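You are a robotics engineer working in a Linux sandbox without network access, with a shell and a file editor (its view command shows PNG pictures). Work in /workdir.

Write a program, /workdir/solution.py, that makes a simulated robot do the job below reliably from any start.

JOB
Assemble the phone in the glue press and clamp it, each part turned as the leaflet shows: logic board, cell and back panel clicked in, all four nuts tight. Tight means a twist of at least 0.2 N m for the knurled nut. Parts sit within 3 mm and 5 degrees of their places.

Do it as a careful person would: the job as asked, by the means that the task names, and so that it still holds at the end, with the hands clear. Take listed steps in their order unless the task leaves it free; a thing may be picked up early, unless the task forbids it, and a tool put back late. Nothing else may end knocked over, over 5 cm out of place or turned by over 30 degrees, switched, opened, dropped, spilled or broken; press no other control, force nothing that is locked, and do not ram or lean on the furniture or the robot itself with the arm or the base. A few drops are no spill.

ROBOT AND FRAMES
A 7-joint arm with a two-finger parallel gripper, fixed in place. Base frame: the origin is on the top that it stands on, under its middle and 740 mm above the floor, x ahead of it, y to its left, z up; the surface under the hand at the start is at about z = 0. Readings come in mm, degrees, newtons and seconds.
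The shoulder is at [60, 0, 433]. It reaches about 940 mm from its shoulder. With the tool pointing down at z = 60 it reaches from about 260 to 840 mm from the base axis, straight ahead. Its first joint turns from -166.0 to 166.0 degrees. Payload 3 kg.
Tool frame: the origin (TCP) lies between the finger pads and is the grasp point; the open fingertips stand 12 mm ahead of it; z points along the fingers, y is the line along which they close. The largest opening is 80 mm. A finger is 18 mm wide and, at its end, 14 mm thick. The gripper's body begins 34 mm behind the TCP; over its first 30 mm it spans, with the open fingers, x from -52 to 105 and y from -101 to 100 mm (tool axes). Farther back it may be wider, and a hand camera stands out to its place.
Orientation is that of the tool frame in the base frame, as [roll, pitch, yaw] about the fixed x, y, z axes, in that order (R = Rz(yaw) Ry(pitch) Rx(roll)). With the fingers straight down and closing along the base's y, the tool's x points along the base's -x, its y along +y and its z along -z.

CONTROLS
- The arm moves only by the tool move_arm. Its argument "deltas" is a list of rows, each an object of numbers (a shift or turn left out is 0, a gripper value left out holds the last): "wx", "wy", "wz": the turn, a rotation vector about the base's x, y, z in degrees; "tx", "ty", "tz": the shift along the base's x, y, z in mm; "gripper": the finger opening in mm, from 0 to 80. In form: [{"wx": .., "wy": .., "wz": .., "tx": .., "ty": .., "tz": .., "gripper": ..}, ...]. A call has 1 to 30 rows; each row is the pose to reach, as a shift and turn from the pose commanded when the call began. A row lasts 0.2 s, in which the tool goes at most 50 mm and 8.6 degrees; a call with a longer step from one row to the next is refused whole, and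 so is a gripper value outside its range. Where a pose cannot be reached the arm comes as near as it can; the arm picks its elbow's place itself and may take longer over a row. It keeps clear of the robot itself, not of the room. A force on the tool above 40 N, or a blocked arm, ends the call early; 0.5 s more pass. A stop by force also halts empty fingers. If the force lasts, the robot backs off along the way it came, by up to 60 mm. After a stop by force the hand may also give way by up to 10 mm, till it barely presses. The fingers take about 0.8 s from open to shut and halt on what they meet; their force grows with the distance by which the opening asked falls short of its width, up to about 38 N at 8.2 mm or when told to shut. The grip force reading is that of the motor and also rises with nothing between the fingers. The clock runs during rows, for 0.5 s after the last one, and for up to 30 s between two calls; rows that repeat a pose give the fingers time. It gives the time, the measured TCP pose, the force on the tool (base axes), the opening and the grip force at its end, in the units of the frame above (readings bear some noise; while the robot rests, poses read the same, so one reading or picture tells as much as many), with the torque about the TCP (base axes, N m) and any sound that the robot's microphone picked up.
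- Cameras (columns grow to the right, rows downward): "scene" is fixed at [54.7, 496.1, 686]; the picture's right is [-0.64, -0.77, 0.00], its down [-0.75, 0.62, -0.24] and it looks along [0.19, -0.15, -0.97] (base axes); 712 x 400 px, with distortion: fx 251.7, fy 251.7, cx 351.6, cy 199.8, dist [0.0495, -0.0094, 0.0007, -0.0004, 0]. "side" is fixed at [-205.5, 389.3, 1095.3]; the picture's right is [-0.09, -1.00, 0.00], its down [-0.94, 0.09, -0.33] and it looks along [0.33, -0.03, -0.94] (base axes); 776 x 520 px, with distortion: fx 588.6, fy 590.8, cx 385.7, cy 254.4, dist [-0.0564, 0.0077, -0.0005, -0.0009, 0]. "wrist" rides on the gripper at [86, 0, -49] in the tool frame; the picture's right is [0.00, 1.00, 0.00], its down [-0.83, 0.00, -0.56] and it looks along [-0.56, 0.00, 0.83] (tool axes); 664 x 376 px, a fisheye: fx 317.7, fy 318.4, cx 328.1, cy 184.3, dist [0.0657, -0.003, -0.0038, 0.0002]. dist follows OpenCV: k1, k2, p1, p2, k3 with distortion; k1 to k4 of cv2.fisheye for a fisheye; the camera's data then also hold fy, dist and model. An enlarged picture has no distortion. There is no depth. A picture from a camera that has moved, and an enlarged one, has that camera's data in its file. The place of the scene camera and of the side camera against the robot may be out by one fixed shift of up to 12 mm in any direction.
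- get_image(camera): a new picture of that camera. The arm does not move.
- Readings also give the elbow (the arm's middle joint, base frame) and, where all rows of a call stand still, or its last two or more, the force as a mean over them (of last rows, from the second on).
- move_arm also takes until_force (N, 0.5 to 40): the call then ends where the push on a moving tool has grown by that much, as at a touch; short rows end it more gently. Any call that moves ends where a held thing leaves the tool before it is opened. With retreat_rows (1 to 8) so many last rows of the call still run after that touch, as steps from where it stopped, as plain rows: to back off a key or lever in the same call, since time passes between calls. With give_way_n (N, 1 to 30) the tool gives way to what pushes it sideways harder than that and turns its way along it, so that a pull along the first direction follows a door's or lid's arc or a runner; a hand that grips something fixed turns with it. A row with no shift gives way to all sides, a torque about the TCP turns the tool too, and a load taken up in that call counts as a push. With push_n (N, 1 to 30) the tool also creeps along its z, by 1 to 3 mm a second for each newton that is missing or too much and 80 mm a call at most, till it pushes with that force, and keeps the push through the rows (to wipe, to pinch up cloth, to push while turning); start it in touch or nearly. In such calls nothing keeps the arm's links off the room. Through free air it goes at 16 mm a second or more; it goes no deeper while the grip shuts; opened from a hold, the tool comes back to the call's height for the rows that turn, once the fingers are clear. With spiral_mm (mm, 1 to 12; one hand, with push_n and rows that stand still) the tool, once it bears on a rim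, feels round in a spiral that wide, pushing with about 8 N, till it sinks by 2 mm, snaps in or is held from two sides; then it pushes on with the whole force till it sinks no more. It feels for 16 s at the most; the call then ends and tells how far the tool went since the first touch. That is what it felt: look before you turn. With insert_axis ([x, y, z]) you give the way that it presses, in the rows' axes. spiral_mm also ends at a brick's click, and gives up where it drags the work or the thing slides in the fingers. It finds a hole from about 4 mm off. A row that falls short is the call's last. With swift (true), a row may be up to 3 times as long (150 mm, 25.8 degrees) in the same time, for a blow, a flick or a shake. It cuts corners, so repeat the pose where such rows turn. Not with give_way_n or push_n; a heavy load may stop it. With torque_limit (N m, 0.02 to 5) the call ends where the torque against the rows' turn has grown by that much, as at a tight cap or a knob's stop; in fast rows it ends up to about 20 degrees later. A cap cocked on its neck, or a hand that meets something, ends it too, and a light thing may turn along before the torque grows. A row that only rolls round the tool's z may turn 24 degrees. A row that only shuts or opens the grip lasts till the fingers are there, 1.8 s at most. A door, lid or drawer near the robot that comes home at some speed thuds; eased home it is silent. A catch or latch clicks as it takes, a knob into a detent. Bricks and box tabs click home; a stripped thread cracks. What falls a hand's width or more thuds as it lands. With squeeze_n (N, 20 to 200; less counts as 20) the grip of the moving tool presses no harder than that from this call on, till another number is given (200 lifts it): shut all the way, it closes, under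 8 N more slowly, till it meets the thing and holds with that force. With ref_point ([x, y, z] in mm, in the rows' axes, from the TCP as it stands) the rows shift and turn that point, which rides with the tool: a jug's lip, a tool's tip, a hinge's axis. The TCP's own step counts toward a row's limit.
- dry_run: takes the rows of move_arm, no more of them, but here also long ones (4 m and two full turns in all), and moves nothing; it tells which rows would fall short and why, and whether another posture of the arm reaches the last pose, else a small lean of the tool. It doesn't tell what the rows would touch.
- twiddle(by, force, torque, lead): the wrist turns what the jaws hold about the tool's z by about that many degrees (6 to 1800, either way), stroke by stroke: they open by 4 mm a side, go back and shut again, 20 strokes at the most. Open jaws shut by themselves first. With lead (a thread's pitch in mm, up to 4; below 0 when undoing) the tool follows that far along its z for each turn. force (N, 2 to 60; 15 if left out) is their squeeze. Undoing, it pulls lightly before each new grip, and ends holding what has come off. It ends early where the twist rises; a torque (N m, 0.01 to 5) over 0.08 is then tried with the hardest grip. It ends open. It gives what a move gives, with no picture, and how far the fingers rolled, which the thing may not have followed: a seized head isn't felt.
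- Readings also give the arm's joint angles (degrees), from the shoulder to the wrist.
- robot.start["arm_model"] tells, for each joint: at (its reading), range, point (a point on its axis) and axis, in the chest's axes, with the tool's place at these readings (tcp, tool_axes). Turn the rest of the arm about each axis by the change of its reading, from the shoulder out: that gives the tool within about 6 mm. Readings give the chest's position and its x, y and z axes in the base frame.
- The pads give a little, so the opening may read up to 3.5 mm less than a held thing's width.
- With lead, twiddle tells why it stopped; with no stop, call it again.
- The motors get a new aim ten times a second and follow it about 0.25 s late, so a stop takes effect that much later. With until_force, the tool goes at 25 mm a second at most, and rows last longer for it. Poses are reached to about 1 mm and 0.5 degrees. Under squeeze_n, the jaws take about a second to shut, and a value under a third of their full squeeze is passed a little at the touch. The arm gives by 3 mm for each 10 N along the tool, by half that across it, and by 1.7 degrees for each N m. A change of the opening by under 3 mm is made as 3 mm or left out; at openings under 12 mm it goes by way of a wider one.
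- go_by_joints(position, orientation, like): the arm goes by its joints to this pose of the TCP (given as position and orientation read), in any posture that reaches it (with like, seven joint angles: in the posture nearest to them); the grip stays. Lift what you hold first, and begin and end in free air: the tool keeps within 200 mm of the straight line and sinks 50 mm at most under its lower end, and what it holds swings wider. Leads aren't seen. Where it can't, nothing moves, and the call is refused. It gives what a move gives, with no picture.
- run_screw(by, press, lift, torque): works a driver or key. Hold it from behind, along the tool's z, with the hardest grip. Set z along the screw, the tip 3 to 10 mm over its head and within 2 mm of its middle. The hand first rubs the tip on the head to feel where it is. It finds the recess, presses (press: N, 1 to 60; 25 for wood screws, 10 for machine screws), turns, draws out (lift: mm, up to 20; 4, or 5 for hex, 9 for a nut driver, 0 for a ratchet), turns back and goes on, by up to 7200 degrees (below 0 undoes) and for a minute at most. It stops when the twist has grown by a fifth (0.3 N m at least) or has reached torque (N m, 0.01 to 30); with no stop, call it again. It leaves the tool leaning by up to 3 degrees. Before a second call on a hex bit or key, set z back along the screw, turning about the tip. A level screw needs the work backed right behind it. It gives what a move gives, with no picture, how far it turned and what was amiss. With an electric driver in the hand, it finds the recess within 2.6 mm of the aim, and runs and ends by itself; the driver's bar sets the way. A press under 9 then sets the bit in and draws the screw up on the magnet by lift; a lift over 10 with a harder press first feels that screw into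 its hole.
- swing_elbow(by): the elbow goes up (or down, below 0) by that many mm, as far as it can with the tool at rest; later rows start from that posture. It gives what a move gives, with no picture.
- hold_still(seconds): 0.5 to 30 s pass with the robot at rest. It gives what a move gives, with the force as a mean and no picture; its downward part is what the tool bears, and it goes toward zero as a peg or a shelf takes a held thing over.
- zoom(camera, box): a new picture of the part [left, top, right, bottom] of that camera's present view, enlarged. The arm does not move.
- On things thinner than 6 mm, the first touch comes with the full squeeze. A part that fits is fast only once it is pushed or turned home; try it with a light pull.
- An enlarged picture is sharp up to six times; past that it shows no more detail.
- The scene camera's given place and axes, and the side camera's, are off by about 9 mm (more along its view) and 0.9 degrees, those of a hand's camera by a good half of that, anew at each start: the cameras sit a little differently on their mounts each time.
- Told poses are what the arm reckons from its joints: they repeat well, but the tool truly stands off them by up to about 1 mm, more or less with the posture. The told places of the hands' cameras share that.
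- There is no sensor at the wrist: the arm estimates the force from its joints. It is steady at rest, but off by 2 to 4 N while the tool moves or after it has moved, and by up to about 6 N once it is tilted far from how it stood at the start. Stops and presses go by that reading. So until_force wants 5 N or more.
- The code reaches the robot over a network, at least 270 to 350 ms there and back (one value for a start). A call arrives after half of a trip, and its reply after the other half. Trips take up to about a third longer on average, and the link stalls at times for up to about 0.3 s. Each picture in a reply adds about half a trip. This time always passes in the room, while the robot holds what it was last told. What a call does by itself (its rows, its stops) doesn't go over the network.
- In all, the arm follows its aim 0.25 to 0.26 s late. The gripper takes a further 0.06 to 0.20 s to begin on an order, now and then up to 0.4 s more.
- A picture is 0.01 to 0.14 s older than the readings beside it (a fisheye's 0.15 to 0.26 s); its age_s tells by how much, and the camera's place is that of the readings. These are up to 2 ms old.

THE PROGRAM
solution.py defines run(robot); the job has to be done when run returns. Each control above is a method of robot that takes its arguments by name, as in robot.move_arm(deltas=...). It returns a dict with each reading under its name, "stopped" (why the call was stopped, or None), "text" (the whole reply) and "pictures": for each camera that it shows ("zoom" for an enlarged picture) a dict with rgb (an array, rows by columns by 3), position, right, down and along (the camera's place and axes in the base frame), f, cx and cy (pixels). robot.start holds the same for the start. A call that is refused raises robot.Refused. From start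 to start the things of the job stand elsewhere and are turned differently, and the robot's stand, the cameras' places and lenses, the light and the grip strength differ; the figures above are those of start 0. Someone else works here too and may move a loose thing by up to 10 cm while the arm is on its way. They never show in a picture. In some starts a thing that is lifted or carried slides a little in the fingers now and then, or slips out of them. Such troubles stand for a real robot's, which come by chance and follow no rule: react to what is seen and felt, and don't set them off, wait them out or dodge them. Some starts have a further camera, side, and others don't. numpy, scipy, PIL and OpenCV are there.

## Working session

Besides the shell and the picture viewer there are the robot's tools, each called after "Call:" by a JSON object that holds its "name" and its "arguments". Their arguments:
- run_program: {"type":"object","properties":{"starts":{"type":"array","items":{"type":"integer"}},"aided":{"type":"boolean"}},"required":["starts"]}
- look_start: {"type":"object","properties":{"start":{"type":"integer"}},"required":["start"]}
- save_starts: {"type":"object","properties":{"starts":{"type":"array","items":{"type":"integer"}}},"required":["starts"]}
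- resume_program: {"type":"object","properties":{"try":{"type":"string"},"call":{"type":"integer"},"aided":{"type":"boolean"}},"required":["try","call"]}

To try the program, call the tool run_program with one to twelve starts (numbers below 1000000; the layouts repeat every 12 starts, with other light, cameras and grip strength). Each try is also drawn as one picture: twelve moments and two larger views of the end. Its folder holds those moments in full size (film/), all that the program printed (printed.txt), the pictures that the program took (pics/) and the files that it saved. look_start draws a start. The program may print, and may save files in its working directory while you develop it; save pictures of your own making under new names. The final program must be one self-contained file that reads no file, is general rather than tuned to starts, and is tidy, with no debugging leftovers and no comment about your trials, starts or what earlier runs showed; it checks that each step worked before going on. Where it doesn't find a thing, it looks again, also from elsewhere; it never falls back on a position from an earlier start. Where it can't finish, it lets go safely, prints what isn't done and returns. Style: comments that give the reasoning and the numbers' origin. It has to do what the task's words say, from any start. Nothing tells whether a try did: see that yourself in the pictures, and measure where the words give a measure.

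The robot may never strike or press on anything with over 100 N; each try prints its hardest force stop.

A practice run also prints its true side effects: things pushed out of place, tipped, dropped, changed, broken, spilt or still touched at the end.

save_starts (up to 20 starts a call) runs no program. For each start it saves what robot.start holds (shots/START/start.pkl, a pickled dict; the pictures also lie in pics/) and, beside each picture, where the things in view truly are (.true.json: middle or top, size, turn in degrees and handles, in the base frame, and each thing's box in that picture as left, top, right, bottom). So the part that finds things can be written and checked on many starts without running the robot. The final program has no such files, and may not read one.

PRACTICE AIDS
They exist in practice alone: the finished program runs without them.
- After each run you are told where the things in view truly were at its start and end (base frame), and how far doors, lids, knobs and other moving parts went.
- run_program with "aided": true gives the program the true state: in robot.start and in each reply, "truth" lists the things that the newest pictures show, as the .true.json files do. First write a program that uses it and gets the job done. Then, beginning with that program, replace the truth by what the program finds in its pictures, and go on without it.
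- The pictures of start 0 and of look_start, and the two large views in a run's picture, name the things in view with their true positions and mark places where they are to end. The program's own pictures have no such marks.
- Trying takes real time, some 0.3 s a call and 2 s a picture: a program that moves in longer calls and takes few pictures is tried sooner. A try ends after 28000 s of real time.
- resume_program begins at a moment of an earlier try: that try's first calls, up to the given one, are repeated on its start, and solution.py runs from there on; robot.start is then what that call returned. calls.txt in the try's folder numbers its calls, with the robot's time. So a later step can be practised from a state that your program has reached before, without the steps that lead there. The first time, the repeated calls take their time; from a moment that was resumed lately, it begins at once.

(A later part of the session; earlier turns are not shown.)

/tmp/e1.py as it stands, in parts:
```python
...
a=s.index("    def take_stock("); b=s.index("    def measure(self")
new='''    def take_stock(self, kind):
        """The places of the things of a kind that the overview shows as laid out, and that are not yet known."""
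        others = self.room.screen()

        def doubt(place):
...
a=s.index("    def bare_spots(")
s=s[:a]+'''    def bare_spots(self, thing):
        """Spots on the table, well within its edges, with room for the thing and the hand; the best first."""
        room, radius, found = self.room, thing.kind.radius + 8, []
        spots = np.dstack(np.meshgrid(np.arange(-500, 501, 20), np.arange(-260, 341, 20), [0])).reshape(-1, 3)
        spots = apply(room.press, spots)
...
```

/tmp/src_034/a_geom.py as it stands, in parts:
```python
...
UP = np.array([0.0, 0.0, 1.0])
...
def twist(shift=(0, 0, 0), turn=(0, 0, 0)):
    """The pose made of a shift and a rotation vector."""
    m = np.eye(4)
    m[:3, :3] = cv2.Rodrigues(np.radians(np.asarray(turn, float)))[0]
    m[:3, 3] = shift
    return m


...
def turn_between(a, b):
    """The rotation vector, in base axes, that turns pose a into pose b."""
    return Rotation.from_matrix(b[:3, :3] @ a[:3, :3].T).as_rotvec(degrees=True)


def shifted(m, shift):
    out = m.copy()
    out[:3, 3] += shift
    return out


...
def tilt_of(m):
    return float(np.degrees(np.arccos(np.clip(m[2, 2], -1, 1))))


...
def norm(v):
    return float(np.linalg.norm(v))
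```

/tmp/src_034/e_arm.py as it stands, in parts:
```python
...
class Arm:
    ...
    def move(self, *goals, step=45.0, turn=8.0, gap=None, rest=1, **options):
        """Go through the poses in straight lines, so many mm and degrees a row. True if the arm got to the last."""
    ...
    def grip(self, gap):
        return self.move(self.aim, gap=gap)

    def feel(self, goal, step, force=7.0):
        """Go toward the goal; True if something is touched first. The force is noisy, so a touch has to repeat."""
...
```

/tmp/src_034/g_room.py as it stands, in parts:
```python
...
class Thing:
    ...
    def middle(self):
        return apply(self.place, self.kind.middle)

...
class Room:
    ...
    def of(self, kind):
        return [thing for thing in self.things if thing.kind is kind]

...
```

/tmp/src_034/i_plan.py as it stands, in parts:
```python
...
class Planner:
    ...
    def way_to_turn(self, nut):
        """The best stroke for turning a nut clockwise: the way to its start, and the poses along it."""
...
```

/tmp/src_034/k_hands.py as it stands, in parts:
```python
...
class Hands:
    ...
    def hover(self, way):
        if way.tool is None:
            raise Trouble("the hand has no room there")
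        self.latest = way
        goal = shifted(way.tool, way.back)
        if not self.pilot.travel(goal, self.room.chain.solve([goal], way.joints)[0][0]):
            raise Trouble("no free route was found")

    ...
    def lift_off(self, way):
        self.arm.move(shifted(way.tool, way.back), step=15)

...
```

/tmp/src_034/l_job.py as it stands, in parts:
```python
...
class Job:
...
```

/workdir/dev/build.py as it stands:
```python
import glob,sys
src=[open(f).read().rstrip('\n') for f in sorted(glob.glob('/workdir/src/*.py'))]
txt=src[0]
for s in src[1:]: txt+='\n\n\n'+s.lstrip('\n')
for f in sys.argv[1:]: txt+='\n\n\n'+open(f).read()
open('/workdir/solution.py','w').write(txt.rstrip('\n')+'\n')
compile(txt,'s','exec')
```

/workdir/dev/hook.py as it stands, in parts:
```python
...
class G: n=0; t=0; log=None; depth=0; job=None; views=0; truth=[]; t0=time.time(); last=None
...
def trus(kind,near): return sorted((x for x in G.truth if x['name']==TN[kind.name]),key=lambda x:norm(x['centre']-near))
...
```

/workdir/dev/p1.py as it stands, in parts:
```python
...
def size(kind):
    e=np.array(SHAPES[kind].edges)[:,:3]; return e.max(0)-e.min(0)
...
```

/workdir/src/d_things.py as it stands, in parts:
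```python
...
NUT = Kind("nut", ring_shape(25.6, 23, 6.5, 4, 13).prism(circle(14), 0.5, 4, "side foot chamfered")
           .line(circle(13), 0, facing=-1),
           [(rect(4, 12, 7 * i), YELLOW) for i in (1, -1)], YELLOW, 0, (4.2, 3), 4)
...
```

View /workdir/v/e0.png

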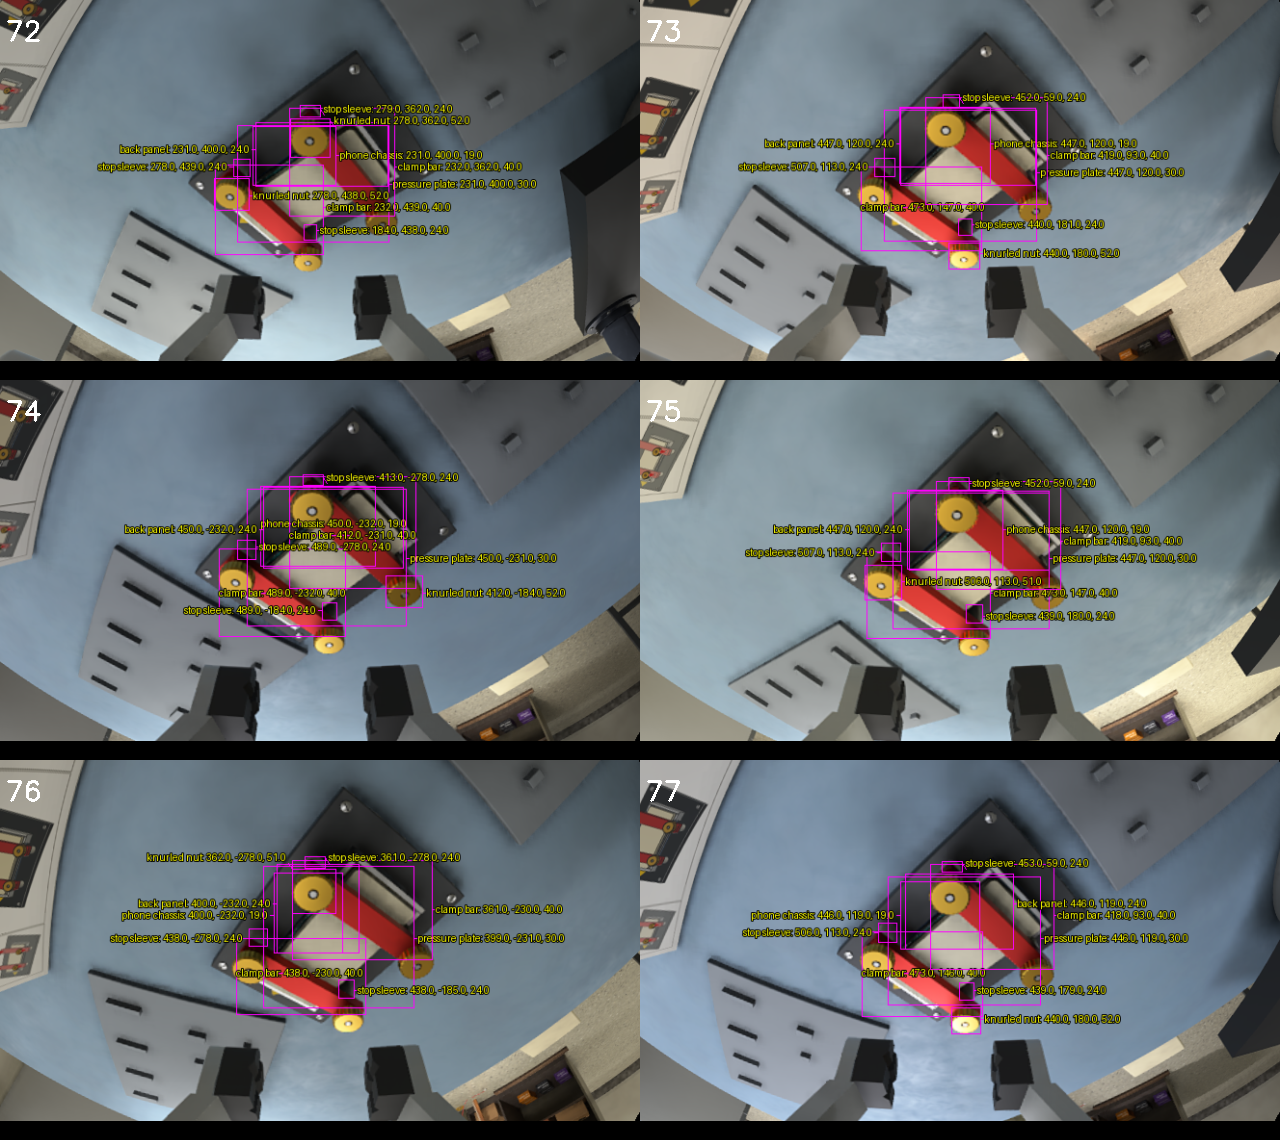

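View /workdir/v/e1.png

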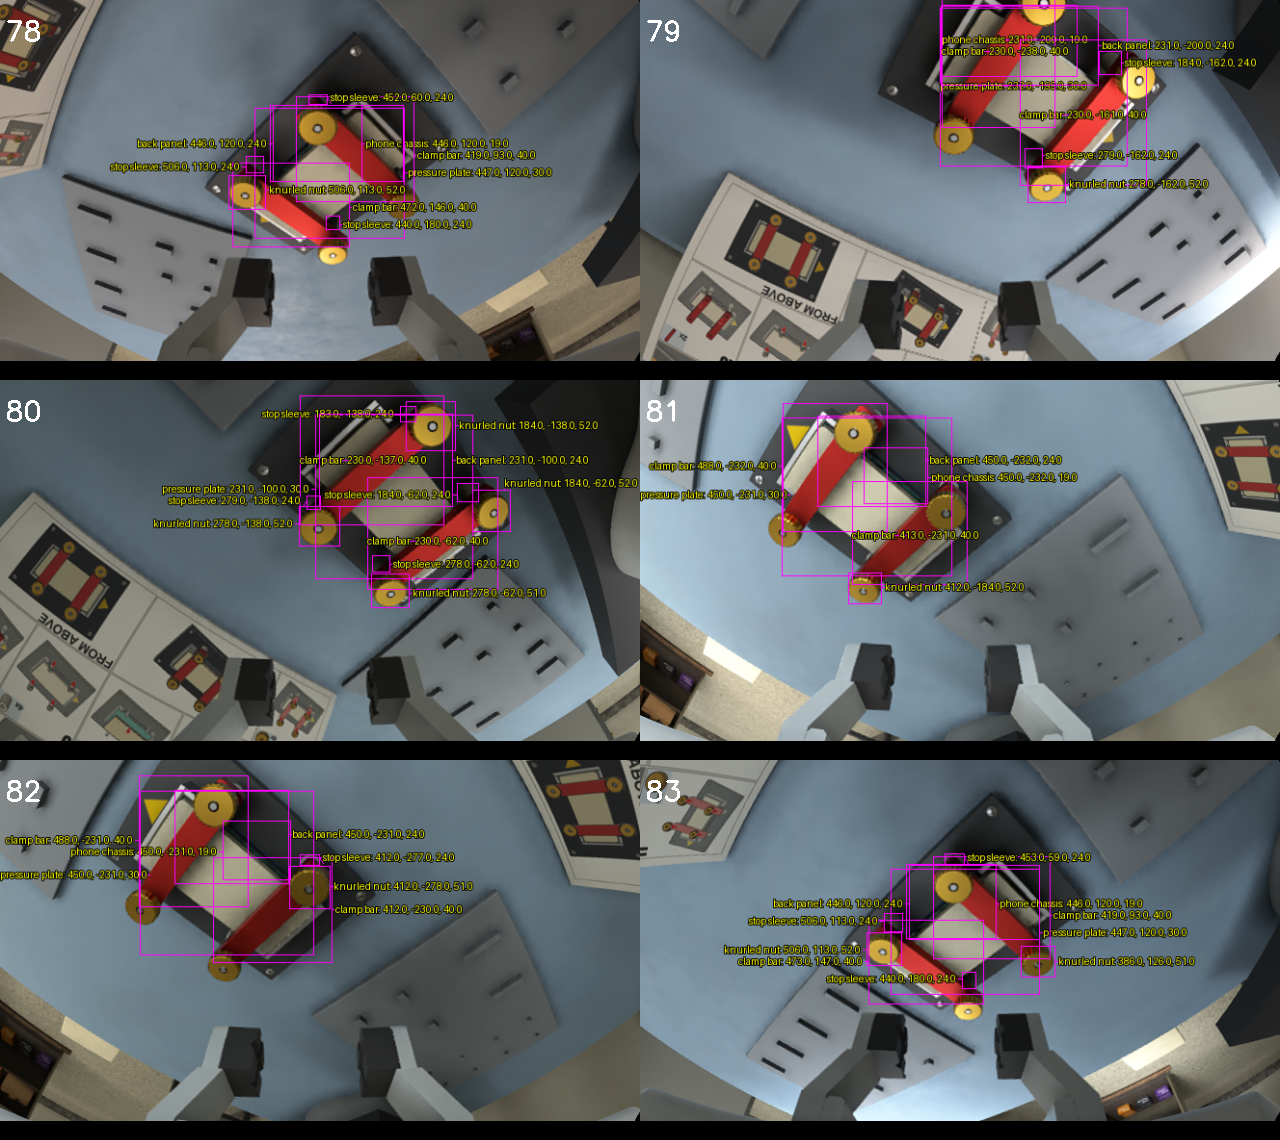

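```bash
cd /workdir && awk '{print $4,$5,$6,$7}' runs/034_start80/calls.txt | sort | uniq -c | sort -rn | head; head -3 runs/034_start80/calls.txt; awk '{d=$2-p; p=$2; if ($1>770) printf "%s:%s:%.1f ", $1, substr($4,1,2), d}' runs/034_start80/calls.txt | cut -c1-7000
```

```text
   1052 move_arm   
    147 go_by_joints   
    135 zoom   
1 1.1 s move_arm
2 3.7 s go_by_joints
3 4.0 s zoom
771:mo:2.7 772:mo:1.4 773:mo:7.3 774:mo:1.4 775:mo:2.6 776:mo:1.3 777:mo:1.4 778:mo:1.9 779:mo:1.2 780:mo:1.4 781:mo:6.2 782:mo:1.8 783:mo:2.8 784:mo:1.6 785:mo:6.2 786:mo:2.3 787:mo:2.7 788:mo:1.4 789:mo:5.4 790:mo:1.4 791:mo:2.2 792:mo:1.4 793:mo:5.8 794:mo:1.8 795:mo:2.8 796:mo:1.4 797:mo:1.3 798:mo:1.4 799:mo:1.2 800:mo:1.4 801:mo:1.4 802:mo:1.9 803:mo:1.3 804:mo:1.4 805:mo:1.2 806:mo:1.4 807:mo:1.2 808:mo:1.6 809:mo:2.2 810:go:3.2 811:mo:2.6 812:mo:1.4 813:mo:5.1 814:mo:1.8 815:mo:1.8 816:mo:1.6 817:mo:3.4 818:mo:1.8 819:mo:1.9 820:mo:1.4 821:mo:3.4 822:mo:1.6 823:mo:1.8 824:mo:1.4 825:mo:3.4 826:mo:1.9 827:mo:1.8 828:mo:1.4 829:mo:2.9 830:mo:1.4 831:mo:1.7 832:mo:1.4 833:mo:3.9 834:mo:1.4 835:mo:1.8 836:mo:1.7 837:mo:5.1 838:mo:1.4 839:mo:1.8 840:mo:1.4 841:mo:3.4 842:mo:2.3 843:mo:1.8 844:mo:1.4 845:mo:3.4 846:mo:1.4 847:mo:1.8 848:mo:1.4 849:mo:3.5 850:mo:1.8 851:mo:1.8 852:mo:1.6 853:mo:3.4 854:mo:1.8 855:mo:1.8 856:mo:1.5 857:mo:3.3 858:mo:1.9 859:mo:1.8 860:mo:1.6 861:mo:3.4 862:mo:2.3 863:mo:1.8 864:mo:1.4 865:mo:3.4 866:mo:2.1 867:mo:1.8 868:mo:1.4 869:mo:3.4 870:mo:1.5 871:mo:1.8 872:mo:1.4 873:mo:3.4 874:mo:2.3 875:mo:1.8 876:mo:1.4 877:mo:3.4 878:mo:2.3 879:mo:1.8 880:mo:1.4 881:mo:3.4 882:mo:1.9 883:mo:1.8 884:mo:1.4 885:mo:3.4 886:mo:1.8 887:mo:1.9 888:mo:1.4 889:mo:3.4 890:mo:1.8 891:mo:1.8 892:mo:1.4 893:mo:3.5 894:mo:2.2 895:mo:1.8 896:mo:1.7 897:mo:3.4 898:mo:1.4 899:mo:1.8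 900:mo:1.4 901:mo:3.4 902:mo:1.9 903:mo:1.9 904:mo:1.6 905:mo:3.5 906:mo:1.8 907:mo:1.8 908:mo:1.8 909:mo:3.3 910:mo:1.4 911:mo:1.6 912:mo:1.5 913:mo:2.5 914:mo:1.4 915:mo:1.4 916:mo:1.6 917:mo:1.2 918:mo:1.4 919:mo:1.2 920:mo:1.4 921:mo:1.2 922:mo:1.4 923:mo:1.3 924:mo:1.6 925:mo:2.1 926:go:1.9 927:mo:2.6 928:mo:1.7 929:mo:2.2 930:mo:1.4 931:mo:1.5 932:mo:1.6 933:mo:2.3 934:mo:1.4 935:mo:1.4 936:mo:1.4 937:mo:2.2 938:mo:1.4 939:mo:1.4 940:mo:1.4 941:mo:2.3 942:mo:1.4 943:mo:1.4 944:mo:1.4 945:mo:2.2 946:mo:1.4 947:mo:1.4 948:mo:1.5 949:mo:2.2 950:mo:1.8 951:mo:1.4 952:mo:1.4 953:mo:2.2 954:mo:1.8 955:mo:1.5 956:mo:1.6 957:mo:2.6 958:mo:1.4 959:mo:1.4 960:mo:1.4 961:mo:2.3 962:mo:1.8 963:mo:1.4 964:mo:1.6 965:mo:3.0 966:mo:1.8 967:mo:1.6 968:mo:1.6 969:mo:2.2 970:mo:2.3 971:mo:1.4 972:mo:1.4 973:mo:2.2 974:mo:2.2 975:mo:1.5 976:mo:1.4 977:mo:2.6 978:mo:1.8 979:mo:1.4 980:mo:1.6 981:mo:2.2 982:mo:1.9 983:mo:1.4 984:mo:1.4 985:mo:2.2 986:mo:1.9 987:mo:1.4 988:mo:1.4 989:mo:2.6 990:mo:2.2 991:mo:1.5 992:mo:1.6 993:mo:2.4 994:mo:1.4 995:mo:1.4 996:mo:1.4 997:mo:2.2 998:mo:2.3 999:mo:1.4 1000:mo:1.4 1001:mo:2.2 1002:mo:1.4 1003:mo:1.5 1004:mo:1.4 1005:mo:2.1 1006:mo:1.4 1007:mo:1.4 1008:mo:1.6 1009:mo:2.2 1010:mo:1.8 1011:mo:1.4 1012:mo:1.5 1013:mo:2.2 1014:mo:1.4 1015:mo:1.4 1016:mo:1.4 1017:mo:2.2 1018:mo:1.9 1019:mo:1.4 1020:mo:1.4 1021:mo:2.3 1022:mo:1.4 1023:mo:1.4 1024:mo:1.4 1025:mo:2.3 1026:mo:1.8 1027:mo:1.4 1028:mo:1.4 1029:mo:2.2 1030:mo:2.3 1031:mo:1.4 1032:mo:1.6 1033:mo:2.6 1034:mo:1.8 1035:mo:1.4 1036:mo:1.4 1037:mo:2.2 1038:mo:1.9 1039:mo:1.4 1040:mo:1.4 1041:mo:3.0 1042:mo:1.8 1043:mo:1.4 1044:mo:1.6 1045:mo:2.3 1046:mo:2.3 1047:mo:1.4 1048:mo:1.4 1049:mo:2.2 1050:mo:2.3 1051:mo:1.4 1052:mo:1.8 1053:mo:2.2 1054:mo:2.7 1055:mo:1.4 1056:mo:1.6 1057:mo:2.2 1058:mo:2.3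 1059:mo:1.4 1060:mo:1.4 1061:mo:2.5 1062:mo:1.8 1063:mo:1.5 1064:mo:1.4 1065:mo:1.4 1066:mo:1.4 1067:mo:1.3 1068:mo:1.4 1069:mo:2.3 1070:mo:1.4 1071:mo:1.4 1072:mo:1.4 1073:mo:2.2 1074:mo:2.3 1075:mo:1.4 1076:mo:1.4 1077:mo:2.4 1078:mo:1.4 1079:mo:1.5 1080:mo:1.5 1081:mo:2.3 1082:mo:1.8 1083:mo:1.5 1084:mo:1.6 1085:mo:2.2 1086:mo:1.8 1087:mo:1.4 1088:mo:1.6 1089:mo:2.2 1090:mo:1.9 1091:mo:1.4 1092:mo:1.4 1093:mo:2.2 1094:mo:1.8 1095:mo:1.4 1096:mo:1.4 1097:mo:2.2 1098:mo:1.9 1099:mo:1.4 1100:mo:1.4 1101:mo:2.2 1102:mo:1.8 1103:mo:1.4 1104:mo:1.4 1105:mo:2.3 1106:mo:1.8 1107:mo:1.4 1108:mo:1.4 1109:mo:2.2 1110:mo:1.8 1111:mo:1.4 1112:mo:1.6 1113:mo:2.2 1114:mo:2.1 1115:mo:1.4 1116:mo:1.5 1117:mo:2.4 1118:mo:1.6 1119:mo:1.4 1120:mo:1.4 1121:mo:2.2 1122:mo:1.8 1123:mo:1.5 1124:mo:1.6 1125:mo:2.2 1126:mo:2.0 1127:mo:1.4 1128:mo:1.5 1129:mo:2.1 1130:mo:1.4 1131:mo:1.4 1132:mo:1.6 1133:mo:2.6 1134:mo:1.6 1135:mo:1.4 1136:mo:1.6 1137:mo:2.3 1138:mo:1.9 1139:mo:1.4 1140:mo:1.4 1141:mo:1.4 1142:mo:1.4 1143:mo:1.3 1144:mo:1.6 1145:mo:1.3 1146:mo:1.4 1147:mo:1.3 1148:mo:1.4 1149:mo:2.6 1150:mo:1.4 1151:mo:1.4 1152:mo:1.4 1153:mo:1.4 1154:mo:1.4 1155:mo:1.2 1156:mo:1.5 1157:mo:1.8 1158:mo:1.4 1159:mo:1.4 1160:mo:1.6 1161:mo:2.7 1162:go:1.7 1163:go:2.6 1164:mo:2.6 1165:mo:1.4 1166:mo:5.5 1167:mo:1.8 1168:mo:2.6 1169:mo:1.4 1170:mo:5.4 1171:mo:2.3 1172:mo:2.6 1173:mo:1.4 1174:mo:4.1 1175:mo:1.4 1176:mo:1.6 1177:mo:1.6 1178:mo:5.0 1179:mo:1.4 1180:mo:1.8 1181:mo:1.4 1182:mo:5.4 1183:mo:1.8 1184:mo:2.6 1185:mo:1.6 1186:mo:5.5 1187:mo:1.8 1188:mo:2.6 1189:mo:1.4 1190:mo:5.4 1191:mo:2.3 1192:mo:2.6 1193:mo:1.6 1194:mo:5.8 1195:mo:2.3 1196:mo:2.6 1197:mo:1.4 1198:mo:5.4 1199:mo:2.3 1200:mo:2.6 1201:mo:1.4 1202:mo:5.4 1203:mo:2.3 1204:mo:2.6 1205:mo:1.4 1206:mo:5.9 1207:mo:1.8 1208:mo:2.7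 1209:mo:1.6 1210:mo:5.4 1211:mo:1.8 1212:mo:2.6 1213:mo:1.7 1214:mo:5.4 1215:mo:1.4 1216:mo:2.6 1217:mo:1.4 1218:mo:6.2 1219:mo:2.3 1220:mo:2.6 1221:mo:1.4 1222:mo:3.2 1223:mo:1.4 1224:mo:1.7 1225:mo:1.5 1226:mo:1.4 1227:mo:1.8 1228:mo:1.2 1229:mo:1.4 1230:mo:1.3 1231:mo:1.5 1232:mo:1.2 1233:mo:1.6 1234:mo:3.4 1235:go:2.9 1236:mo:2.6 1237:mo:1.4 1238:mo:1.8 1239:mo:1.4 1240:mo:1.2 1241:mo:1.5 1242:mo:1.2 1243:mo:1.4 1244:mo:1.2 1245:mo:1.7 1246:mo:1.1 1247:mo:1.5 1248:mo:1.2 1249:mo:2.4 1250:mo:2.0 1251:go:1.9 1252:mo:2.7 1253:mo:1.4 1254:mo:3.8 1255:mo:1.6 1256:mo:2.1 1257:mo:1.2 1258:mo:2.0 1259:mo:2.7 1260:go:3.5 1261:go:3.0 1262:mo:2.6 1263:mo:1.4 1264:mo:1.2 1265:mo:1.4 1266:mo:1.2 1267:mo:1.4 1268:mo:2.8 1269:mo:1.4 1270:mo:1.4 1271:mo:1.4 1272:mo:1.6 1273:mo:1.4 1274:mo:1.2 1275:mo:1.4 1276:mo:3.3 1277:mo:1.4 1278:mo:1.8 1279:mo:1.4 1280:mo:1.3 1281:mo:1.4 1282:mo:1.2 1283:mo:1.4 1284:mo:2.9 1285:mo:1.4 1286:mo:1.4 1287:mo:1.6 1288:mo:2.1 1289:go:4.0 1290:go:3.5 1291:mo:2.6 1292:mo:1.4 1293:mo:2.3 1294:mo:2.1 1295:mo:1.4 1296:mo:1.4 1297:mo:1.6 1298:mo:1.4 1299:mo:1.4 1300:mo:1.6 1301:mo:2.6 1302:mo:1.6 1303:mo:1.4 1304:mo:1.4 1305:mo:3.2 1306:mo:1.4 1307:mo:1.4 1308:mo:1.4 1309:mo:1.4 1310:mo:1.4 1311:mo:1.2 1312:mo:1.6 1313:mo:1.3 1314:mo:1.6 1315:mo:1.2 1316:mo:1.6 1317:mo:2.8 1318:go:1.9 1319:go:2.6 1320:mo:2.7 1321:mo:1.4 1322:mo:1.4 1323:mo:1.4 1324:mo:1.2 1325:mo:1.6 1326:mo:1.5 1327:mo:1.4 1328:mo:1.2 1329:mo:1.8 1330:mo:1.3 1331:mo:2.3 1332:mo:1.2 1333:mo:1.6 1334:mo:2.5 
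```

```bash
cd /workdir && grep -n "way_to_turn\|tighten ->" runs/033_start68/log.txt | cut -c1-150; tail -42 runs/033_start68/log.txt | cut -c1-170; cat dev/tq.py
```

```text
531: 808   1550  way_to_turn -> cost 5.0 lean 24 drop 0.0 q [-11  26  -4 161 -97  22  16] 23 
537: 888   1766 tighten -> 2561.39 
540: 888   1766  way_to_turn -> cost 7.7 lean 28 drop 0.0 q [-44  26  -3 165 -73  22  20] 13 
544: 996   1989 tighten -> 2197.17 
547: 996   1989  way_to_turn -> cost 15.8 lean 44 drop 0.0 q [-13  29  -1 164 -39  32  11] 7 
556:1212   2347 tighten -> 2220.53 
559:1212   2347  way_to_turn -> cost 3.9 lean 4 drop 0.0 q [-23  31  -3 170   6 -20 -77] 23 
563:1281   2529 tighten -> 2247.35 
566:1281   2529  way_to_turn -> cost 5.0 lean 24 drop 0.0 q [-11  26  -4 161 -97  22  16] 23 
570:1297   2561 tighten -> 2676.98 
573:1297   2561  way_to_turn -> cost 7.7 lean 28 drop 0.0 q [-44  26  -3 165 -73  22  20] 13 
579:1325   2611 tighten -> 2405.76 
582:1325   2611  way_to_turn -> cost 15.8 lean 44 drop 0.0 q [-13  29  -1 164 -39  32  11] 7 
586:1341   2637 tighten -> 2250.32 
589:1341   2637  way_to_turn -> cost 3.9 lean 4 drop 0.0 q [-23  31  -3 170   6 -20 -77] 23 
595:1374   2708 tighten -> 2674.71 
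1209   2343  . move_arm s now the measured one  [187.3 -61.7  68.9] [0.2 4.4 3.8] gap 23.90 tq [-0.38, -0.27, 0.36] 40.00
1212   2347 tighten -> 2220.53 
1212   2347 == done nut tight real 2224 cpu 266
1212   2347 tighten
1212   2347  way_to_turn -> cost 3.9 lean 4 drop 0.0 q [-23  31  -3 170   6 -20 -77] 23 
1270   2512  . move_arm s now the measured one  [ 278.5 -137.5   65.9] [-0.3 -0.9  1.6] gap 24.10 tq [-0.19, -0.09, -0.09] 40.00
1274   2519  . move_arm s now the measured one  [ 277.2 -137.8   65.7] [-1.8 -0.1  4. ] gap 24.10 tq [0.46, -0.17, 0.04] 40.00
1278   2525  . move_arm s now the measured one  [ 278.4 -137.5   65.7] [1.9 1.2 1. ] gap 24.30 tq [-0.08, 0.02, 0.13] 40.10
1281   2529 tighten -> 2247.35 
1281   2529 == done nut tight real 2375 cpu 267
1281   2529 tighten
1281   2529  way_to_turn -> cost 5.0 lean 24 drop 0.0 q [-11  26  -4 161 -97  22  16] 23 
1286   2544  . move_arm s now the measured one  [278.  -61.6  67.8] [2.1 3.2 3.2] gap 24.50 tq [-0.22, -0.02, 0.02] 39.70
1290   2550  . move_arm s now the measured one  [278.  -62.   68.2] [-1.1  2.   4. ] gap 24.30 tq [-0.18, -0.35, 0.14] 40.50
1294   2557  . move_arm s now the measured one  [275.8 -63.3  67.7] [2.  2.6 2.8] gap 24.10 tq [-0.13, 0.18, -0.03] 40.50
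1297   2561 tighten -> 2676.98 
1297   2561 == done nut tight real 2403 cpu 269
1297   2561 tighten
1297   2561  way_to_turn -> cost 7.7 lean 28 drop 0.0 q [-44  26  -3 165 -73  22  20] 13 
1302   2574  . move_arm s now the measured one  [ 184.4 -138.3   68. ] [2.  1.6 2.3] gap 24.30 tq [-0.02, -0.06, 0.3] 40.00
1306   2581  . move_arm s now the measured one  [ 184.8 -138.    68. ] [1.1 4.6 2.1] gap 24.10 tq [-0.41, 0.01, 0.12] 40.30
1314   2596  . move_arm s now the measured one  [ 185.5 -137.7   68.7] [3.  3.6 4.5] gap 24.10 tq [-0.41, 0.22, -0.04] 40.10
1318   2602  . move_arm s now the measured one  [ 184.3 -137.8   67.5] [1.7 2.6 1.9] gap 24.10 tq [-0.4, 0.03, 0.37] 39.20
1322   2607  . move_arm s now the measured one  [ 185.2 -137.9   68.3] [3.5 3.  2.8] gap 24.30 tq [-0.5, 0.09, 0.25] 39.50
1325   2611 tighten -> 2405.76 
1325   2611 == done nut tight real 2450 cpu 270
1325   2611 tighten
1325   2611  way_to_turn -> cost 15.8 lean 44 drop 0.0 q [-13  29  -1 164 -39  32  11] 7 
1330   2622  . move_arm s now the measured one  [188.9 -62.8  68.2] [2.4 3.  2.3] gap 23.90 tq [-0.32, -0.22, 0.35] 40.20
1334   2627  . move_arm s now the measured one  [185.9 -61.5  68. ] [-0.4  2.4  3.3] gap 24.30 tq [-0.26, -0.27, 0.56] 40.30
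1338   2632  . move_arm s now the measured one  [186.2 -61.5  67.9] [0.2 4.5 3.1] gap 24.30 tq [-0.19, -0.17, 0.33] 40.20
1341   2637 tighten -> 2250.32 
1341   2637 == done nut tight real 2472 cpu 271
1341   2637 tighten
1341   2637  way_to_turn -> cost 3.9 lean 4 drop 0.0 q [-23  31  -3 170   6 -20 -77] 23 
1355   2676  . move_arm s now the measured one  [ 278.4 -137.4   66.1] [1.5 1.  1.7] gap 24.30 tq [-0.49, 0.01, 0.13] 39.90
1359   2684  . move_arm s now the measured one  [ 278.3 -137.5   66. ] [1.5 1.2 7.4] gap 24.30 tq [0.13, 0.21, -0.01] 40.20
1363   2692  . move_arm s now the measured one  [ 278.7 -137.5   65.8] [-0.4  1.8  1.9] gap 24.30 tq [-0.44, 0.35, 0.05] 40.00
1367   2698  . move_arm s now the measured one  [ 278.2 -137.6   65.5] [1.3 3.6 2.4] gap 24.30 tq [-0.01, 0.18, 0.02] 40.30
1371   2704  . move_arm s now the measured one  [ 277.9 -138.    65.4] [-0.7  4.4  1.2] gap 24.30 tq [-0.06, 0.21, 0.01] 39.20
1374   2708 tighten -> 2674.71 
1374   2708 == done nut tight real 2546 cpu 273
import sys,glob,re
for d in sorted(glob.glob(f'/workdir/runs/{sys.argv[1]}*')):
    N=[]; cur=None
    for l in open(d+'/log.txt'):
        b=l[12:].strip()
        if b=='tighten': cur=[]; N.append(cur)
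        m=re.search(r'tq \[(.*)\] (\S+)',l)
        if m and cur is not None: cur.append(eval(m[1])[2])
    print(d[-7:],' | '.join(f'{len(a)}+{len(b)} '+','.join('%d'%(100*x) for x in sorted(a+b)[::-1][:3]) for a,b in zip(N[:4],N[4:8]+[[]]*4)))
```

```bash
cd /workdir; python3 dev/tq.py 033; grep -l twiddle runs/*/solution.py | head
```

```text
start60 3+3 5,0,-8 | 3+3 10,-2,-4 | 3+3 -7,-8,-13 | 4+3 20,7,-2
start61 5+4 9,-6,-8 | 4+4 14,14,3 | 3+3 -11,-16,-19 | 4+5 14,7,2
start62 3+3 -19,-19,-24 | 3+3 -7,-15,-15 | 3+3 -16,-17,-21 | 3+3 -1,-7,-9
start63 9+3 10,9,8 | 3+3 8,-2,-7 | 3+3 16,12,6 | 6+3 16,15,12
start64 3+3 -15,-22,-23 | 3+3 -17,-24,-28 | 3+3 -2,-2,-3 | 3+3 -22,-25,-27
start65 4+3 7,6,6 | 3+4 5,3,3 | 3+3 -3,-5,-5 | 3+4 4,-1,-2
start66 3+3 19,19,5 | 5+3 28,28,20 | 3+6 17,10,9 | 5+5 26,23,22
start67 3+3 11,1,-2 | 3+6 23,20,17 | 3+4 17,17,12 | 3+7 18,12,9
start68 5+3 35,34,17 | 3+5 37,30,28 | 8+3 65,62,56 | 3+5 13,13,5
start69 3+5 6,1,0 | 6+4 10,1,-4 | 4+3 -5,-5,-7 | 5+3 4,0,-4
start70 
start71 4+4 10,9,5 | 3+3 -2,-4,-8 | 3+3 0,-1,-8 | 3+3 4,-8,-9
runs/013_start11/solution.py
```

```bash
cd /workdir && ls runs/033_start68/state* | tr '\n' ' '; cat > dev/x7.py <<'E'
def workx(j):
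    G.job=j; h,a=j.hands,j.arm; a.aim=a.tcp
    def yaw(nut):
        r=a.robot.get_image(camera='wrist'); t=trus(NUT,nut.middle)
        return (np.round(t[0]['centre'],1).tolist(),round(t[0]['yaw'],1)) if t else None
    def tq(): return np.array(a.robot.hold_still(seconds=1)['wrist_torque'])
    for nut in j.room.of(NUT):
        way,stroke=h.planner.way_to_turn(nut); gap=NUT.size[0]+7
        a.grip(gap); h.hover(way); y0=yaw(nut); a.feel(way.tool,4); a.grip(0); t0=tq(); out=[]
        for k in range(1,11):
            p=nut.middle; a.move(twist(p,(0,0,-1.5*k))@twist(-p)@way.tool,rest=2); out.append(round((tq()-t0)[2],2))
        g=a.reply['grasp_force']; a.grip(gap); a.move(way.tool); h.lift_off(way)
        print('nut',y0,'->',yaw(nut),'lean',round(180-tilt_of(way.tool)),'grip',g,'torque growth',*out)
    j.to_do=[]
Job.work=workx
E
echo "033_start68 1374" > dev/resume.txt; python3 dev/build.py dev/hook.py dev/x7.py
```

```text
runs/033_start68/state1212.pkl runs/033_start68/state122.pkl runs/033_start68/state1281.pkl runs/033_start68/state1297.pkl runs/033_start68/state1325.pkl runs/033_start68/state1341.pkl runs/033_start68/state1374.pkl runs/033_start68/state162.pkl runs/033_start68/state201.pkl runs/033_start68/state231.pkl runs/033_start68/state259.pkl runs/033_start68/state299.pkl runs/033_start68/state336.pkl runs/033_start68/state366.pkl runs/033_start68/state403.pkl runs/033_start68/state431.pkl runs/033_start68/state464.pkl runs/033_start68/state54.pkl runs/033_start68/state541.pkl runs/033_start68/state651.pkl runs/033_start68/state672.pkl runs/033_start68/state698.pkl runs/033_start68/state724.pkl runs/033_start68/state748.pkl runs/033_start68/state777.pkl runs/033_start68/state808.pkl runs/033_start68/state888.pkl runs/033_start68/state996.pkl 
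```

Call:
{"name": "resume_program", "arguments": {"try": "034_start80", "call": 1334, "aided": true}}

```text
start 80: the program ran to its end; ended at 2783 s after 123 calls; force stops 7, the hardest at 48 N; side effects: none; picture: runs/035_start80/film.png
truly, at the start (base frame, mm): phone chassis middle [371.0, 118.0, 20.0], turned -80.0 degrees; rear camera middle [216.0, 133.0, 18.0], turned -80.0 degrees; buzzer motor middle [226.0, 73.0, 18.0], turned -80.0 degrees; ringer speaker middle [271.0, 142.0, 18.0], turned -80.0 degrees; port board middle [285.0, 83.0, 18.0], turned -80.0 degrees; pressure plate middle [241.0, -304.0, 21.0], turned -95.0 degrees; clamp bar middle [122.0, -254.0, 21.0], turned -95.0 degrees; clamp bar middle [116.0, -323.0, 21.0], turned -95.0 degrees; stop sleeve middle [404.0, -514.0, 12.0], turned -70.0 degrees; stop sleeve middle [412.0, -65.0, 12.0], turned -33.0 degrees; stop sleeve middle [497.0, -519.0, 12.0], turned 47.0 degrees; stop sleeve middle [239.0, -388.0, 20.0], turned -140.0 degrees; logic board middle [210.0, 202.0, 18.0], turned -80.0 degrees; pouch cell middle [207.0, 278.0, 18.0], turned -80.0 degrees; back panel middle [344.0, 276.0, 17.0], turned -80.0 degrees; knurled nut middle [318.0, -543.0, 7.0], turned 177.0 degrees
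truly, at the end (base frame, mm): phone chassis middle [231.0, -100.0, 19.0], turned -90.0 degrees; ringer speaker middle [214.0, -150.0, 20.0], turned -91.0 degrees; port board middle [242.0, -150.0, 20.0], turned -90.0 degrees; pressure plate middle [230.0, -99.0, 30.0], turned -90.0 degrees; clamp bar middle [230.0, -62.0, 40.0], turned -90.0 degrees; clamp bar middle [231.0, -137.0, 40.0], turned -90.0 degrees; stop sleeve middle [184.0, -139.0, 24.0], turned 30.0 degrees; stop sleeve middle [279.0, -139.0, 24.0], turned -44.0 degrees; stop sleeve middle [184.0, -62.0, 24.0], turned -97.0 degrees; stop sleeve middle [278.0, -62.0, 24.0], turned -81.0 degrees; pouch cell middle [231.0, -107.0, 20.0], turned -90.0 degrees; back panel middle [231.0, -100.0, 24.0], turned -90.0 degrees; knurled nut middle [184.0, -62.0, 52.0], turned 77.0 degrees; knurled nut middle [278.0, -62.0, 51.0], turned -162.0 degrees; knurled nut middle [184.0, -138.0, 51.0], turned -105.0 degrees; knurled nut middle [278.0, -138.0, 52.0], turned 169.0 degrees
nut ([278.0, -62.0, 52.0], -159.0) -> ([278.0, -62.0, 52.0], -159.0) lean 4 grip 30.2 torque growth 0.24 0.15 0.16 0.13 0.22 0.32 0.37 0.5 0.36 0.36
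nut ([184.0, -62.0, 52.0], 94.0) -> ([184.0, -62.0, 52.0], 77.0) lean 44 grip 30.1 torque growth -0.02 -0.11 0.05 0.03 0.03 0.03 0.04 0.11 0.05 0.21
nut ([184.0, -138.0, 52.0], -104.0) -> ([184.0, -138.0, 51.0], -105.0) lean 28 grip 30.1 torque growth 0.04 0.05 -0.1 -0.1 0.23 0.0 0.25 0.2 0.2 0.05
nut ([278.0, -62.0, 52.0], -159.0) -> ([278.0, -62.0, 51.0], -162.0) lean 24 grip 29.9 torque growth -0.21 -0.03 0.05 0.01 -0.01 -0.16 -0.07 -0.04 -0.24 -0.09
```

```bash
cd /workdir && grep -c "" runs/035_start80/calls.txt; head -3 runs/035_start80/calls.txt; grep "passed its" runs/035_start80/log.txt | cut -c1-250; cat > dev/x7.py <<'E'
def workx(j):
    G.job=j; h,a=j.hands,j.arm; a.aim=a.tcp
    def yaws():
        r=a.robot.get_image(camera='wrist'); r=a.robot.get_image(camera='scene'); return [(np.round(t['centre'],1).tolist(),round(t['yaw'],1)) for t in G.truth if 'nut' in t['name']]
    print('start',[(np.round(t['centre'],1).tolist(),round(t['yaw'],1)) for t in a.robot.start.get('truth',[]) if 'nut' in t['name']]); print(yaws())
    nut=min(j.room.of(NUT),key=lambda n:norm(n.middle[:2]-(184,-62)))
    def yaw():
        a.robot.get_image(camera='wrist'); t=trus(NUT,nut.middle)[0]; return round(t['yaw'],1) if norm(t['centre']-nut.middle)<15 else None
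    way,stroke=h.planner.way_to_turn(nut); gap=NUT.size[0]+7
    a.grip(gap); h.hover(way); print(yaw()); a.feel(way.tool,4)
    for n in range(8):
        y0=yaw(); a.grip(0); y1=yaw()
        a.move(*(shifted(tool,-UP*k*7.5/360) for k,tool in enumerate(stroke) if k),torque_limit=.33)
        st=(a.reply['stopped'] or '')[:40]; angle=norm(turn_between(way.tool,a.tcp)); tq=a.reply['wrist_torque']; y2=yaw()
        a.grip(gap); y3=yaw(); a.move(*stroke[:max(1,int(angle/7.5)):3][::-1],turn=24,swift=True)
        print(y0,y1,y2,y3,'hand',round(angle),tq,st)
    h.lift_off(way); j.to_do=[]
Job.work=workx
E
python3 dev/build.py dev/hook.py dev/x7.py
```

```text
1457
1 1.1 s move_arm
2 3.7 s go_by_joints
3 4.0 s zoom
```

Call:
{"name": "resume_program", "arguments": {"try": "034_start80", "call": 1334, "aided": true}}

```text
start 80: the program ran to its end; ended at 2672 s after 74 calls; force stops 0; side effects: none; picture: runs/036_start80/film.png
truly, at the start (base frame, mm): phone chassis middle [371.0, 118.0, 20.0], turned -80.0 degrees; rear camera middle [216.0, 133.0, 18.0], turned -80.0 degrees; buzzer motor middle [226.0, 73.0, 18.0], turned -80.0 degrees; ringer speaker middle [271.0, 142.0, 18.0], turned -80.0 degrees; port board middle [285.0, 83.0, 18.0], turned -80.0 degrees; pressure plate middle [241.0, -304.0, 21.0], turned -95.0 degrees; clamp bar middle [122.0, -254.0, 21.0], turned -95.0 degrees; clamp bar middle [116.0, -323.0, 21.0], turned -95.0 degrees; stop sleeve middle [404.0, -514.0, 12.0], turned -70.0 degrees; stop sleeve middle [412.0, -65.0, 12.0], turned -33.0 degrees; stop sleeve middle [497.0, -519.0, 12.0], turned 47.0 degrees; stop sleeve middle [239.0, -388.0, 20.0], turned -140.0 degrees; logic board middle [210.0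, 202.0, 18.0], turned -80.0 degrees; pouch cell middle [207.0, 278.0, 18.0], turned -80.0 degrees; back panel middle [344.0, 276.0, 17.0], turned -80.0 degrees; knurled nut middle [318.0, -543.0, 7.0], turned 177.0 degrees
truly, at the end (base frame, mm): phone chassis middle [231.0, -100.0, 19.0], turned -90.0 degrees; pressure plate middle [230.0, -99.0, 30.0], turned -90.0 degrees; clamp bar middle [230.0, -62.0, 40.0], turned -90.0 degrees; clamp bar middle [231.0, -137.0, 40.0], turned -90.0 degrees; back panel middle [231.0, -100.0, 24.0], turned -90.0 degrees; knurled nut middle [184.0, -62.0, 52.0], turned -36.0 degrees; knurled nut middle [278.0, -62.0, 52.0], turned -159.0 degrees; knurled nut middle [184.0, -138.0, 52.0], turned -104.0 degrees; knurled nut middle [278.0, -138.0, 52.0], turned 169.0 degrees; phone parts board middle [289.0, 185.0, 8.0], turned -80.0 degrees; clamp parts board middle [160.0, -367.0, 8.0], turned -95.0 degrees; leaflet middle [549.0, -143.0, 133.0], turned -88.0 degrees
start [([184.0, -62.0, 52.0], 94.0), ([278.0, -62.0, 52.0], -159.0), ([184.0, -138.0, 52.0], -104.0), ([278.0, -138.0, 52.0], 169.0)]
[([184.0, -62.0, 52.0], 94.0), ([278.0, -62.0, 52.0], -159.0), ([184.0, -138.0, 52.0], -104.0), ([278.0, -138.0, 52.0], 169.0)]
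94.0
94.0 94.0 49.0 49.0 hand 45 [0.12, -0.03, -0.07] 
49.0 49.0 4.0 4.0 hand 45 [0.09, -0.01, -0.11] 
4.0 4.0 -31.0 -31.0 hand 45 [-0.21, 0.05, -0.18] stopped in row 7: the torque grew by the
-31.0 -31.0 -36.0 -36.0 hand 38 [-0.11, -0.1, -0.04] stopped in row 7: the torque grew by the
-36.0 -36.0 -36.0 -36.0 hand 12 [-0.37, -0.32, 0.04] stopped in row 3: the torque grew by the
-36.0 -36.0 -36.0 -36.0 hand 44 [-0.32, -0.22, -0.06] stopped in row 7: the torque grew by the
-36.0 -36.0 -36.0 -36.0 hand 10 [-0.22, -0.38, -0.22] stopped in row 3: the torque grew by the
-36.0 -36.0 -37.0 -36.0 hand 10 [0.01, -0.01, -0.32] stopped in row 3: the torque grew by the
```

```bash
cd /workdir && cat > dev/x7.py <<'E'
def workx(j):
    G.job=j; h,a=j.hands,j.arm; a.aim=a.tcp
    nut=min(j.room.of(NUT),key=lambda n:norm(n.middle[:2]-(278,-138)))
    def yaw():
        a.robot.get_image(camera='wrist'); t=trus(NUT,nut.middle)[0]; return round(t['yaw']) if norm(t['centre']-nut.middle)<15 else None
    way,stroke=h.planner.way_to_turn(nut); gap=NUT.size[0]+7; p=nut.middle
    def at(x): return twist(p,(0,0,-x))@twist(-p)@stroke[8]
    a.grip(gap); h.hover(way); a.feel(way.tool,4); a.move(*stroke[:9]); print('first',yaw())
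    a.grip(0); out=[]
    for x in range(-3,-31,-3): a.move(at(x),rest=2); out.append((x,yaw(),a.reply['wrist_torque'][2]))
    print('undo',*out)
    for sq in (20,200):
        a.grip(gap); a.move(at(-30)); a.move(a.aim,gap=0,squeeze_n=sq,rest=6); out=[]
        for x in range(-27,31,3): a.move(at(x),rest=2); out.append((x,yaw(),a.reply['wrist_torque'][2]))
        print('grip',a.reply['grasp_force'],*out)
        a.grip(gap); print('open',yaw(),a.reply['wrist_torque'][2])
        if sq==20:
            a.move(at(0)); a.move(a.aim,gap=0,squeeze_n=200,rest=6); a.move(at(-30)); print('undone',yaw())
    a.move(*stroke[:9][::-1]); h.lift_off(way); j.to_do=[]
Job.work=workx
E
python3 dev/build.py dev/hook.py dev/x7.py
```

```text
(no output)
```

Call:
{"name": "resume_program", "arguments": {"try": "034_start80", "call": 1334, "aided": true}}

```text
start 80: the program ran to its end; ended at 2724 s after 124 calls; force stops 0; side effects: none; picture: runs/037_start80/film.png
truly, at the start (base frame, mm): phone chassis middle [371.0, 118.0, 20.0], turned -80.0 degrees; rear camera middle [216.0, 133.0, 18.0], turned -80.0 degrees; buzzer motor middle [226.0, 73.0, 18.0], turned -80.0 degrees; ringer speaker middle [271.0, 142.0, 18.0], turned -80.0 degrees; port board middle [285.0, 83.0, 18.0], turned -80.0 degrees; pressure plate middle [241.0, -304.0, 21.0], turned -95.0 degrees; clamp bar middle [122.0, -254.0, 21.0], turned -95.0 degrees; clamp bar middle [116.0, -323.0, 21.0], turned -95.0 degrees; stop sleeve middle [404.0, -514.0, 12.0], turned -70.0 degrees; stop sleeve middle [412.0, -65.0, 12.0], turned -33.0 degrees; stop sleeve middle [497.0, -519.0, 12.0], turned 47.0 degrees; stop sleeve middle [239.0, -388.0, 20.0], turned -140.0 degrees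; logic board middle [210.0, 202.0, 18.0], turned -80.0 degrees; pouch cell middle [207.0, 278.0, 18.0], turned -80.0 degrees; back panel middle [344.0, 276.0, 17.0], turned -80.0 degrees; knurled nut middle [318.0, -543.0, 7.0], turned 177.0 degrees
truly, at the end (base frame, mm): phone chassis middle [231.0, -100.0, 19.0], turned -90.0 degrees; pressure plate middle [230.0, -99.0, 30.0], turned -90.0 degrees; clamp bar middle [230.0, -62.0, 40.0], turned -90.0 degrees; clamp bar middle [231.0, -137.0, 40.0], turned -90.0 degrees; stop sleeve middle [184.0, -139.0, 24.0], turned 30.0 degrees; stop sleeve middle [279.0, -139.0, 24.0], turned -44.0 degrees; stop sleeve middle [184.0, -62.0, 24.0], turned -96.0 degrees; stop sleeve middle [278.0, -62.0, 24.0], turned -81.0 degrees; back panel middle [231.0, -100.0, 24.0], turned -90.0 degrees; knurled nut middle [184.0, -62.0, 52.0], turned 94.0 degrees; knurled nut middle [278.0, -62.0, 52.0], turned -159.0 degrees; knurled nut middle [184.0, -138.0, 52.0], turned -104.0 degrees; knurled nut middle [278.0, -138.0, 52.0], turned 171.0 degrees; leaflet middle [549.0, -143.0, 133.0], turned -88.0 degrees; clamp parts board middle [160.0, -367.0, 8.0], turned -95.0 degrees; phone parts board middle [289.0, 185.0, 8.0], turned -80.0 degrees
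first 169
undo (-3, 170, -0.23) (-6, 170, -0.09) (-9, 170, -0.18) (-12, 170, -0.11) (-15, 170, 0.07) (-18, 170, 0.01) (-21, 171, -0.17) (-24, 171, -0.14) (-27, 173, 0.0) (-30, 176, -0.19)
grip 17.7 (-27, 176, -0.02) (-24, 176, 0.17) (-21, 176, 0.13) (-18, 175, 0.03) (-15, 175, -0.07) (-12, 175, 0.16) (-9, 175, 0.06) (-6, 175, 0.16) (-3, 175, -0.01) (0, 175, 0.08) (3, 175, 0.12) (6, 175, -0.14) (9, 175, 0.0) (12, 175, -0.04) (15, 175, -0.1) (18, 175, -0.1) (21, 175, 0.04) (24, 175, -0.05) (27, 175, -0.09) (30, 175, -0.09)
open 175 -0.08
undone -155
grip 29.8 (-27, -158, 0.07) (-24, -160, -0.16) (-21, -162, -0.01) (-18, -165, -0.02) (-15, -167, 0.05) (-12, -170, -0.03) (-9, -172, 0.06) (-6, -175, -0.03) (-3, -177, 0.12) (0, -179, 0.13) (3, 179, 0.23) (6, 177, 0.19) (9, 175, 0.28) (12, 173, 0.22) (15, 171, 0.2) (18, 171, 0.2) (21, 171, 0.28) (24, 171, -0.02) (27, 171, -0.22) (30, 171, 0.02)
open 171 -0.06
```

```bash
cd /workdir && grep -h "grasp ->" runs/03[03]*/log.txt | awk '{print int($NF)}' | sort -n | uniq -c | tr '\n' ';'; cat > dev/x7.py <<'E'
def workx(j):
    G.job=j; h,a=j.hands,j.arm; a.aim=a.tcp
    nut=min(j.room.of(NUT),key=lambda n:norm(n.middle[:2]-(278,-138)))
    def yaw():
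        a.robot.get_image(camera='wrist'); t=trus(NUT,nut.middle)[0]; return round(t['yaw']) if norm(t['centre']-nut.middle)<15 else None
    way,stroke=h.planner.way_to_turn(nut); gap=NUT.size[0]+7; p=nut.middle
    a.grip(gap); h.hover(way); a.feel(way.tool,4); a.move(*stroke[:7]); print('first',yaw())
    def trial(limit,shut):
        if shut: a.grip(0)
        a.move(*stroke[7:15],torque_limit=limit); st='torque' in (a.reply['stopped'] or ''); ang=round(norm(turn_between(stroke[6],a.tcp)))
        if shut: a.grip(gap)
        a.move(stroke[6],turn=24,swift=True); return ang if st else '-'
    for limit in (.05,.1,.15,.2,.25,.3): print('free',limit,[trial(limit,False) for _ in range(4)])
    for limit in (.3,.4,.5,.6,.7): print('held',limit,[trial(limit,True) for _ in range(4)],yaw())
    for _ in range(2):
        a.move(shifted(stroke[6],UP*2.5)); a.grip(0); out=[]; z0=a.tcp[2,3]; f0=a.reply['ft_force'][2]; top=a.aim
        for d in range(1,13):
            a.move(shifted(top,-UP*d),rest=1); out.append((round(z0-a.tcp[2,3],1),round(a.reply['ft_force'][2]-f0)))
            if a.reply['stopped'] or z0-a.tcp[2,3]>5: break
        print('slide',a.reply['grasp_force'],*out); a.move(a.tcp); a.grip(gap)
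    a.move(*stroke[:7][::-1]); h.lift_off(way); j.to_do=[]
Job.work=workx
E
python3 dev/build.py dev/hook.py dev/x7.py
```

```text
      1 0;      8 30;     52 31;     51 32;      4 33;     47 34;     59 35;     19 36;     24 37;     30 38;     47 39;     49 40;     82 41;     68 42;     76 43;     42 44;
```

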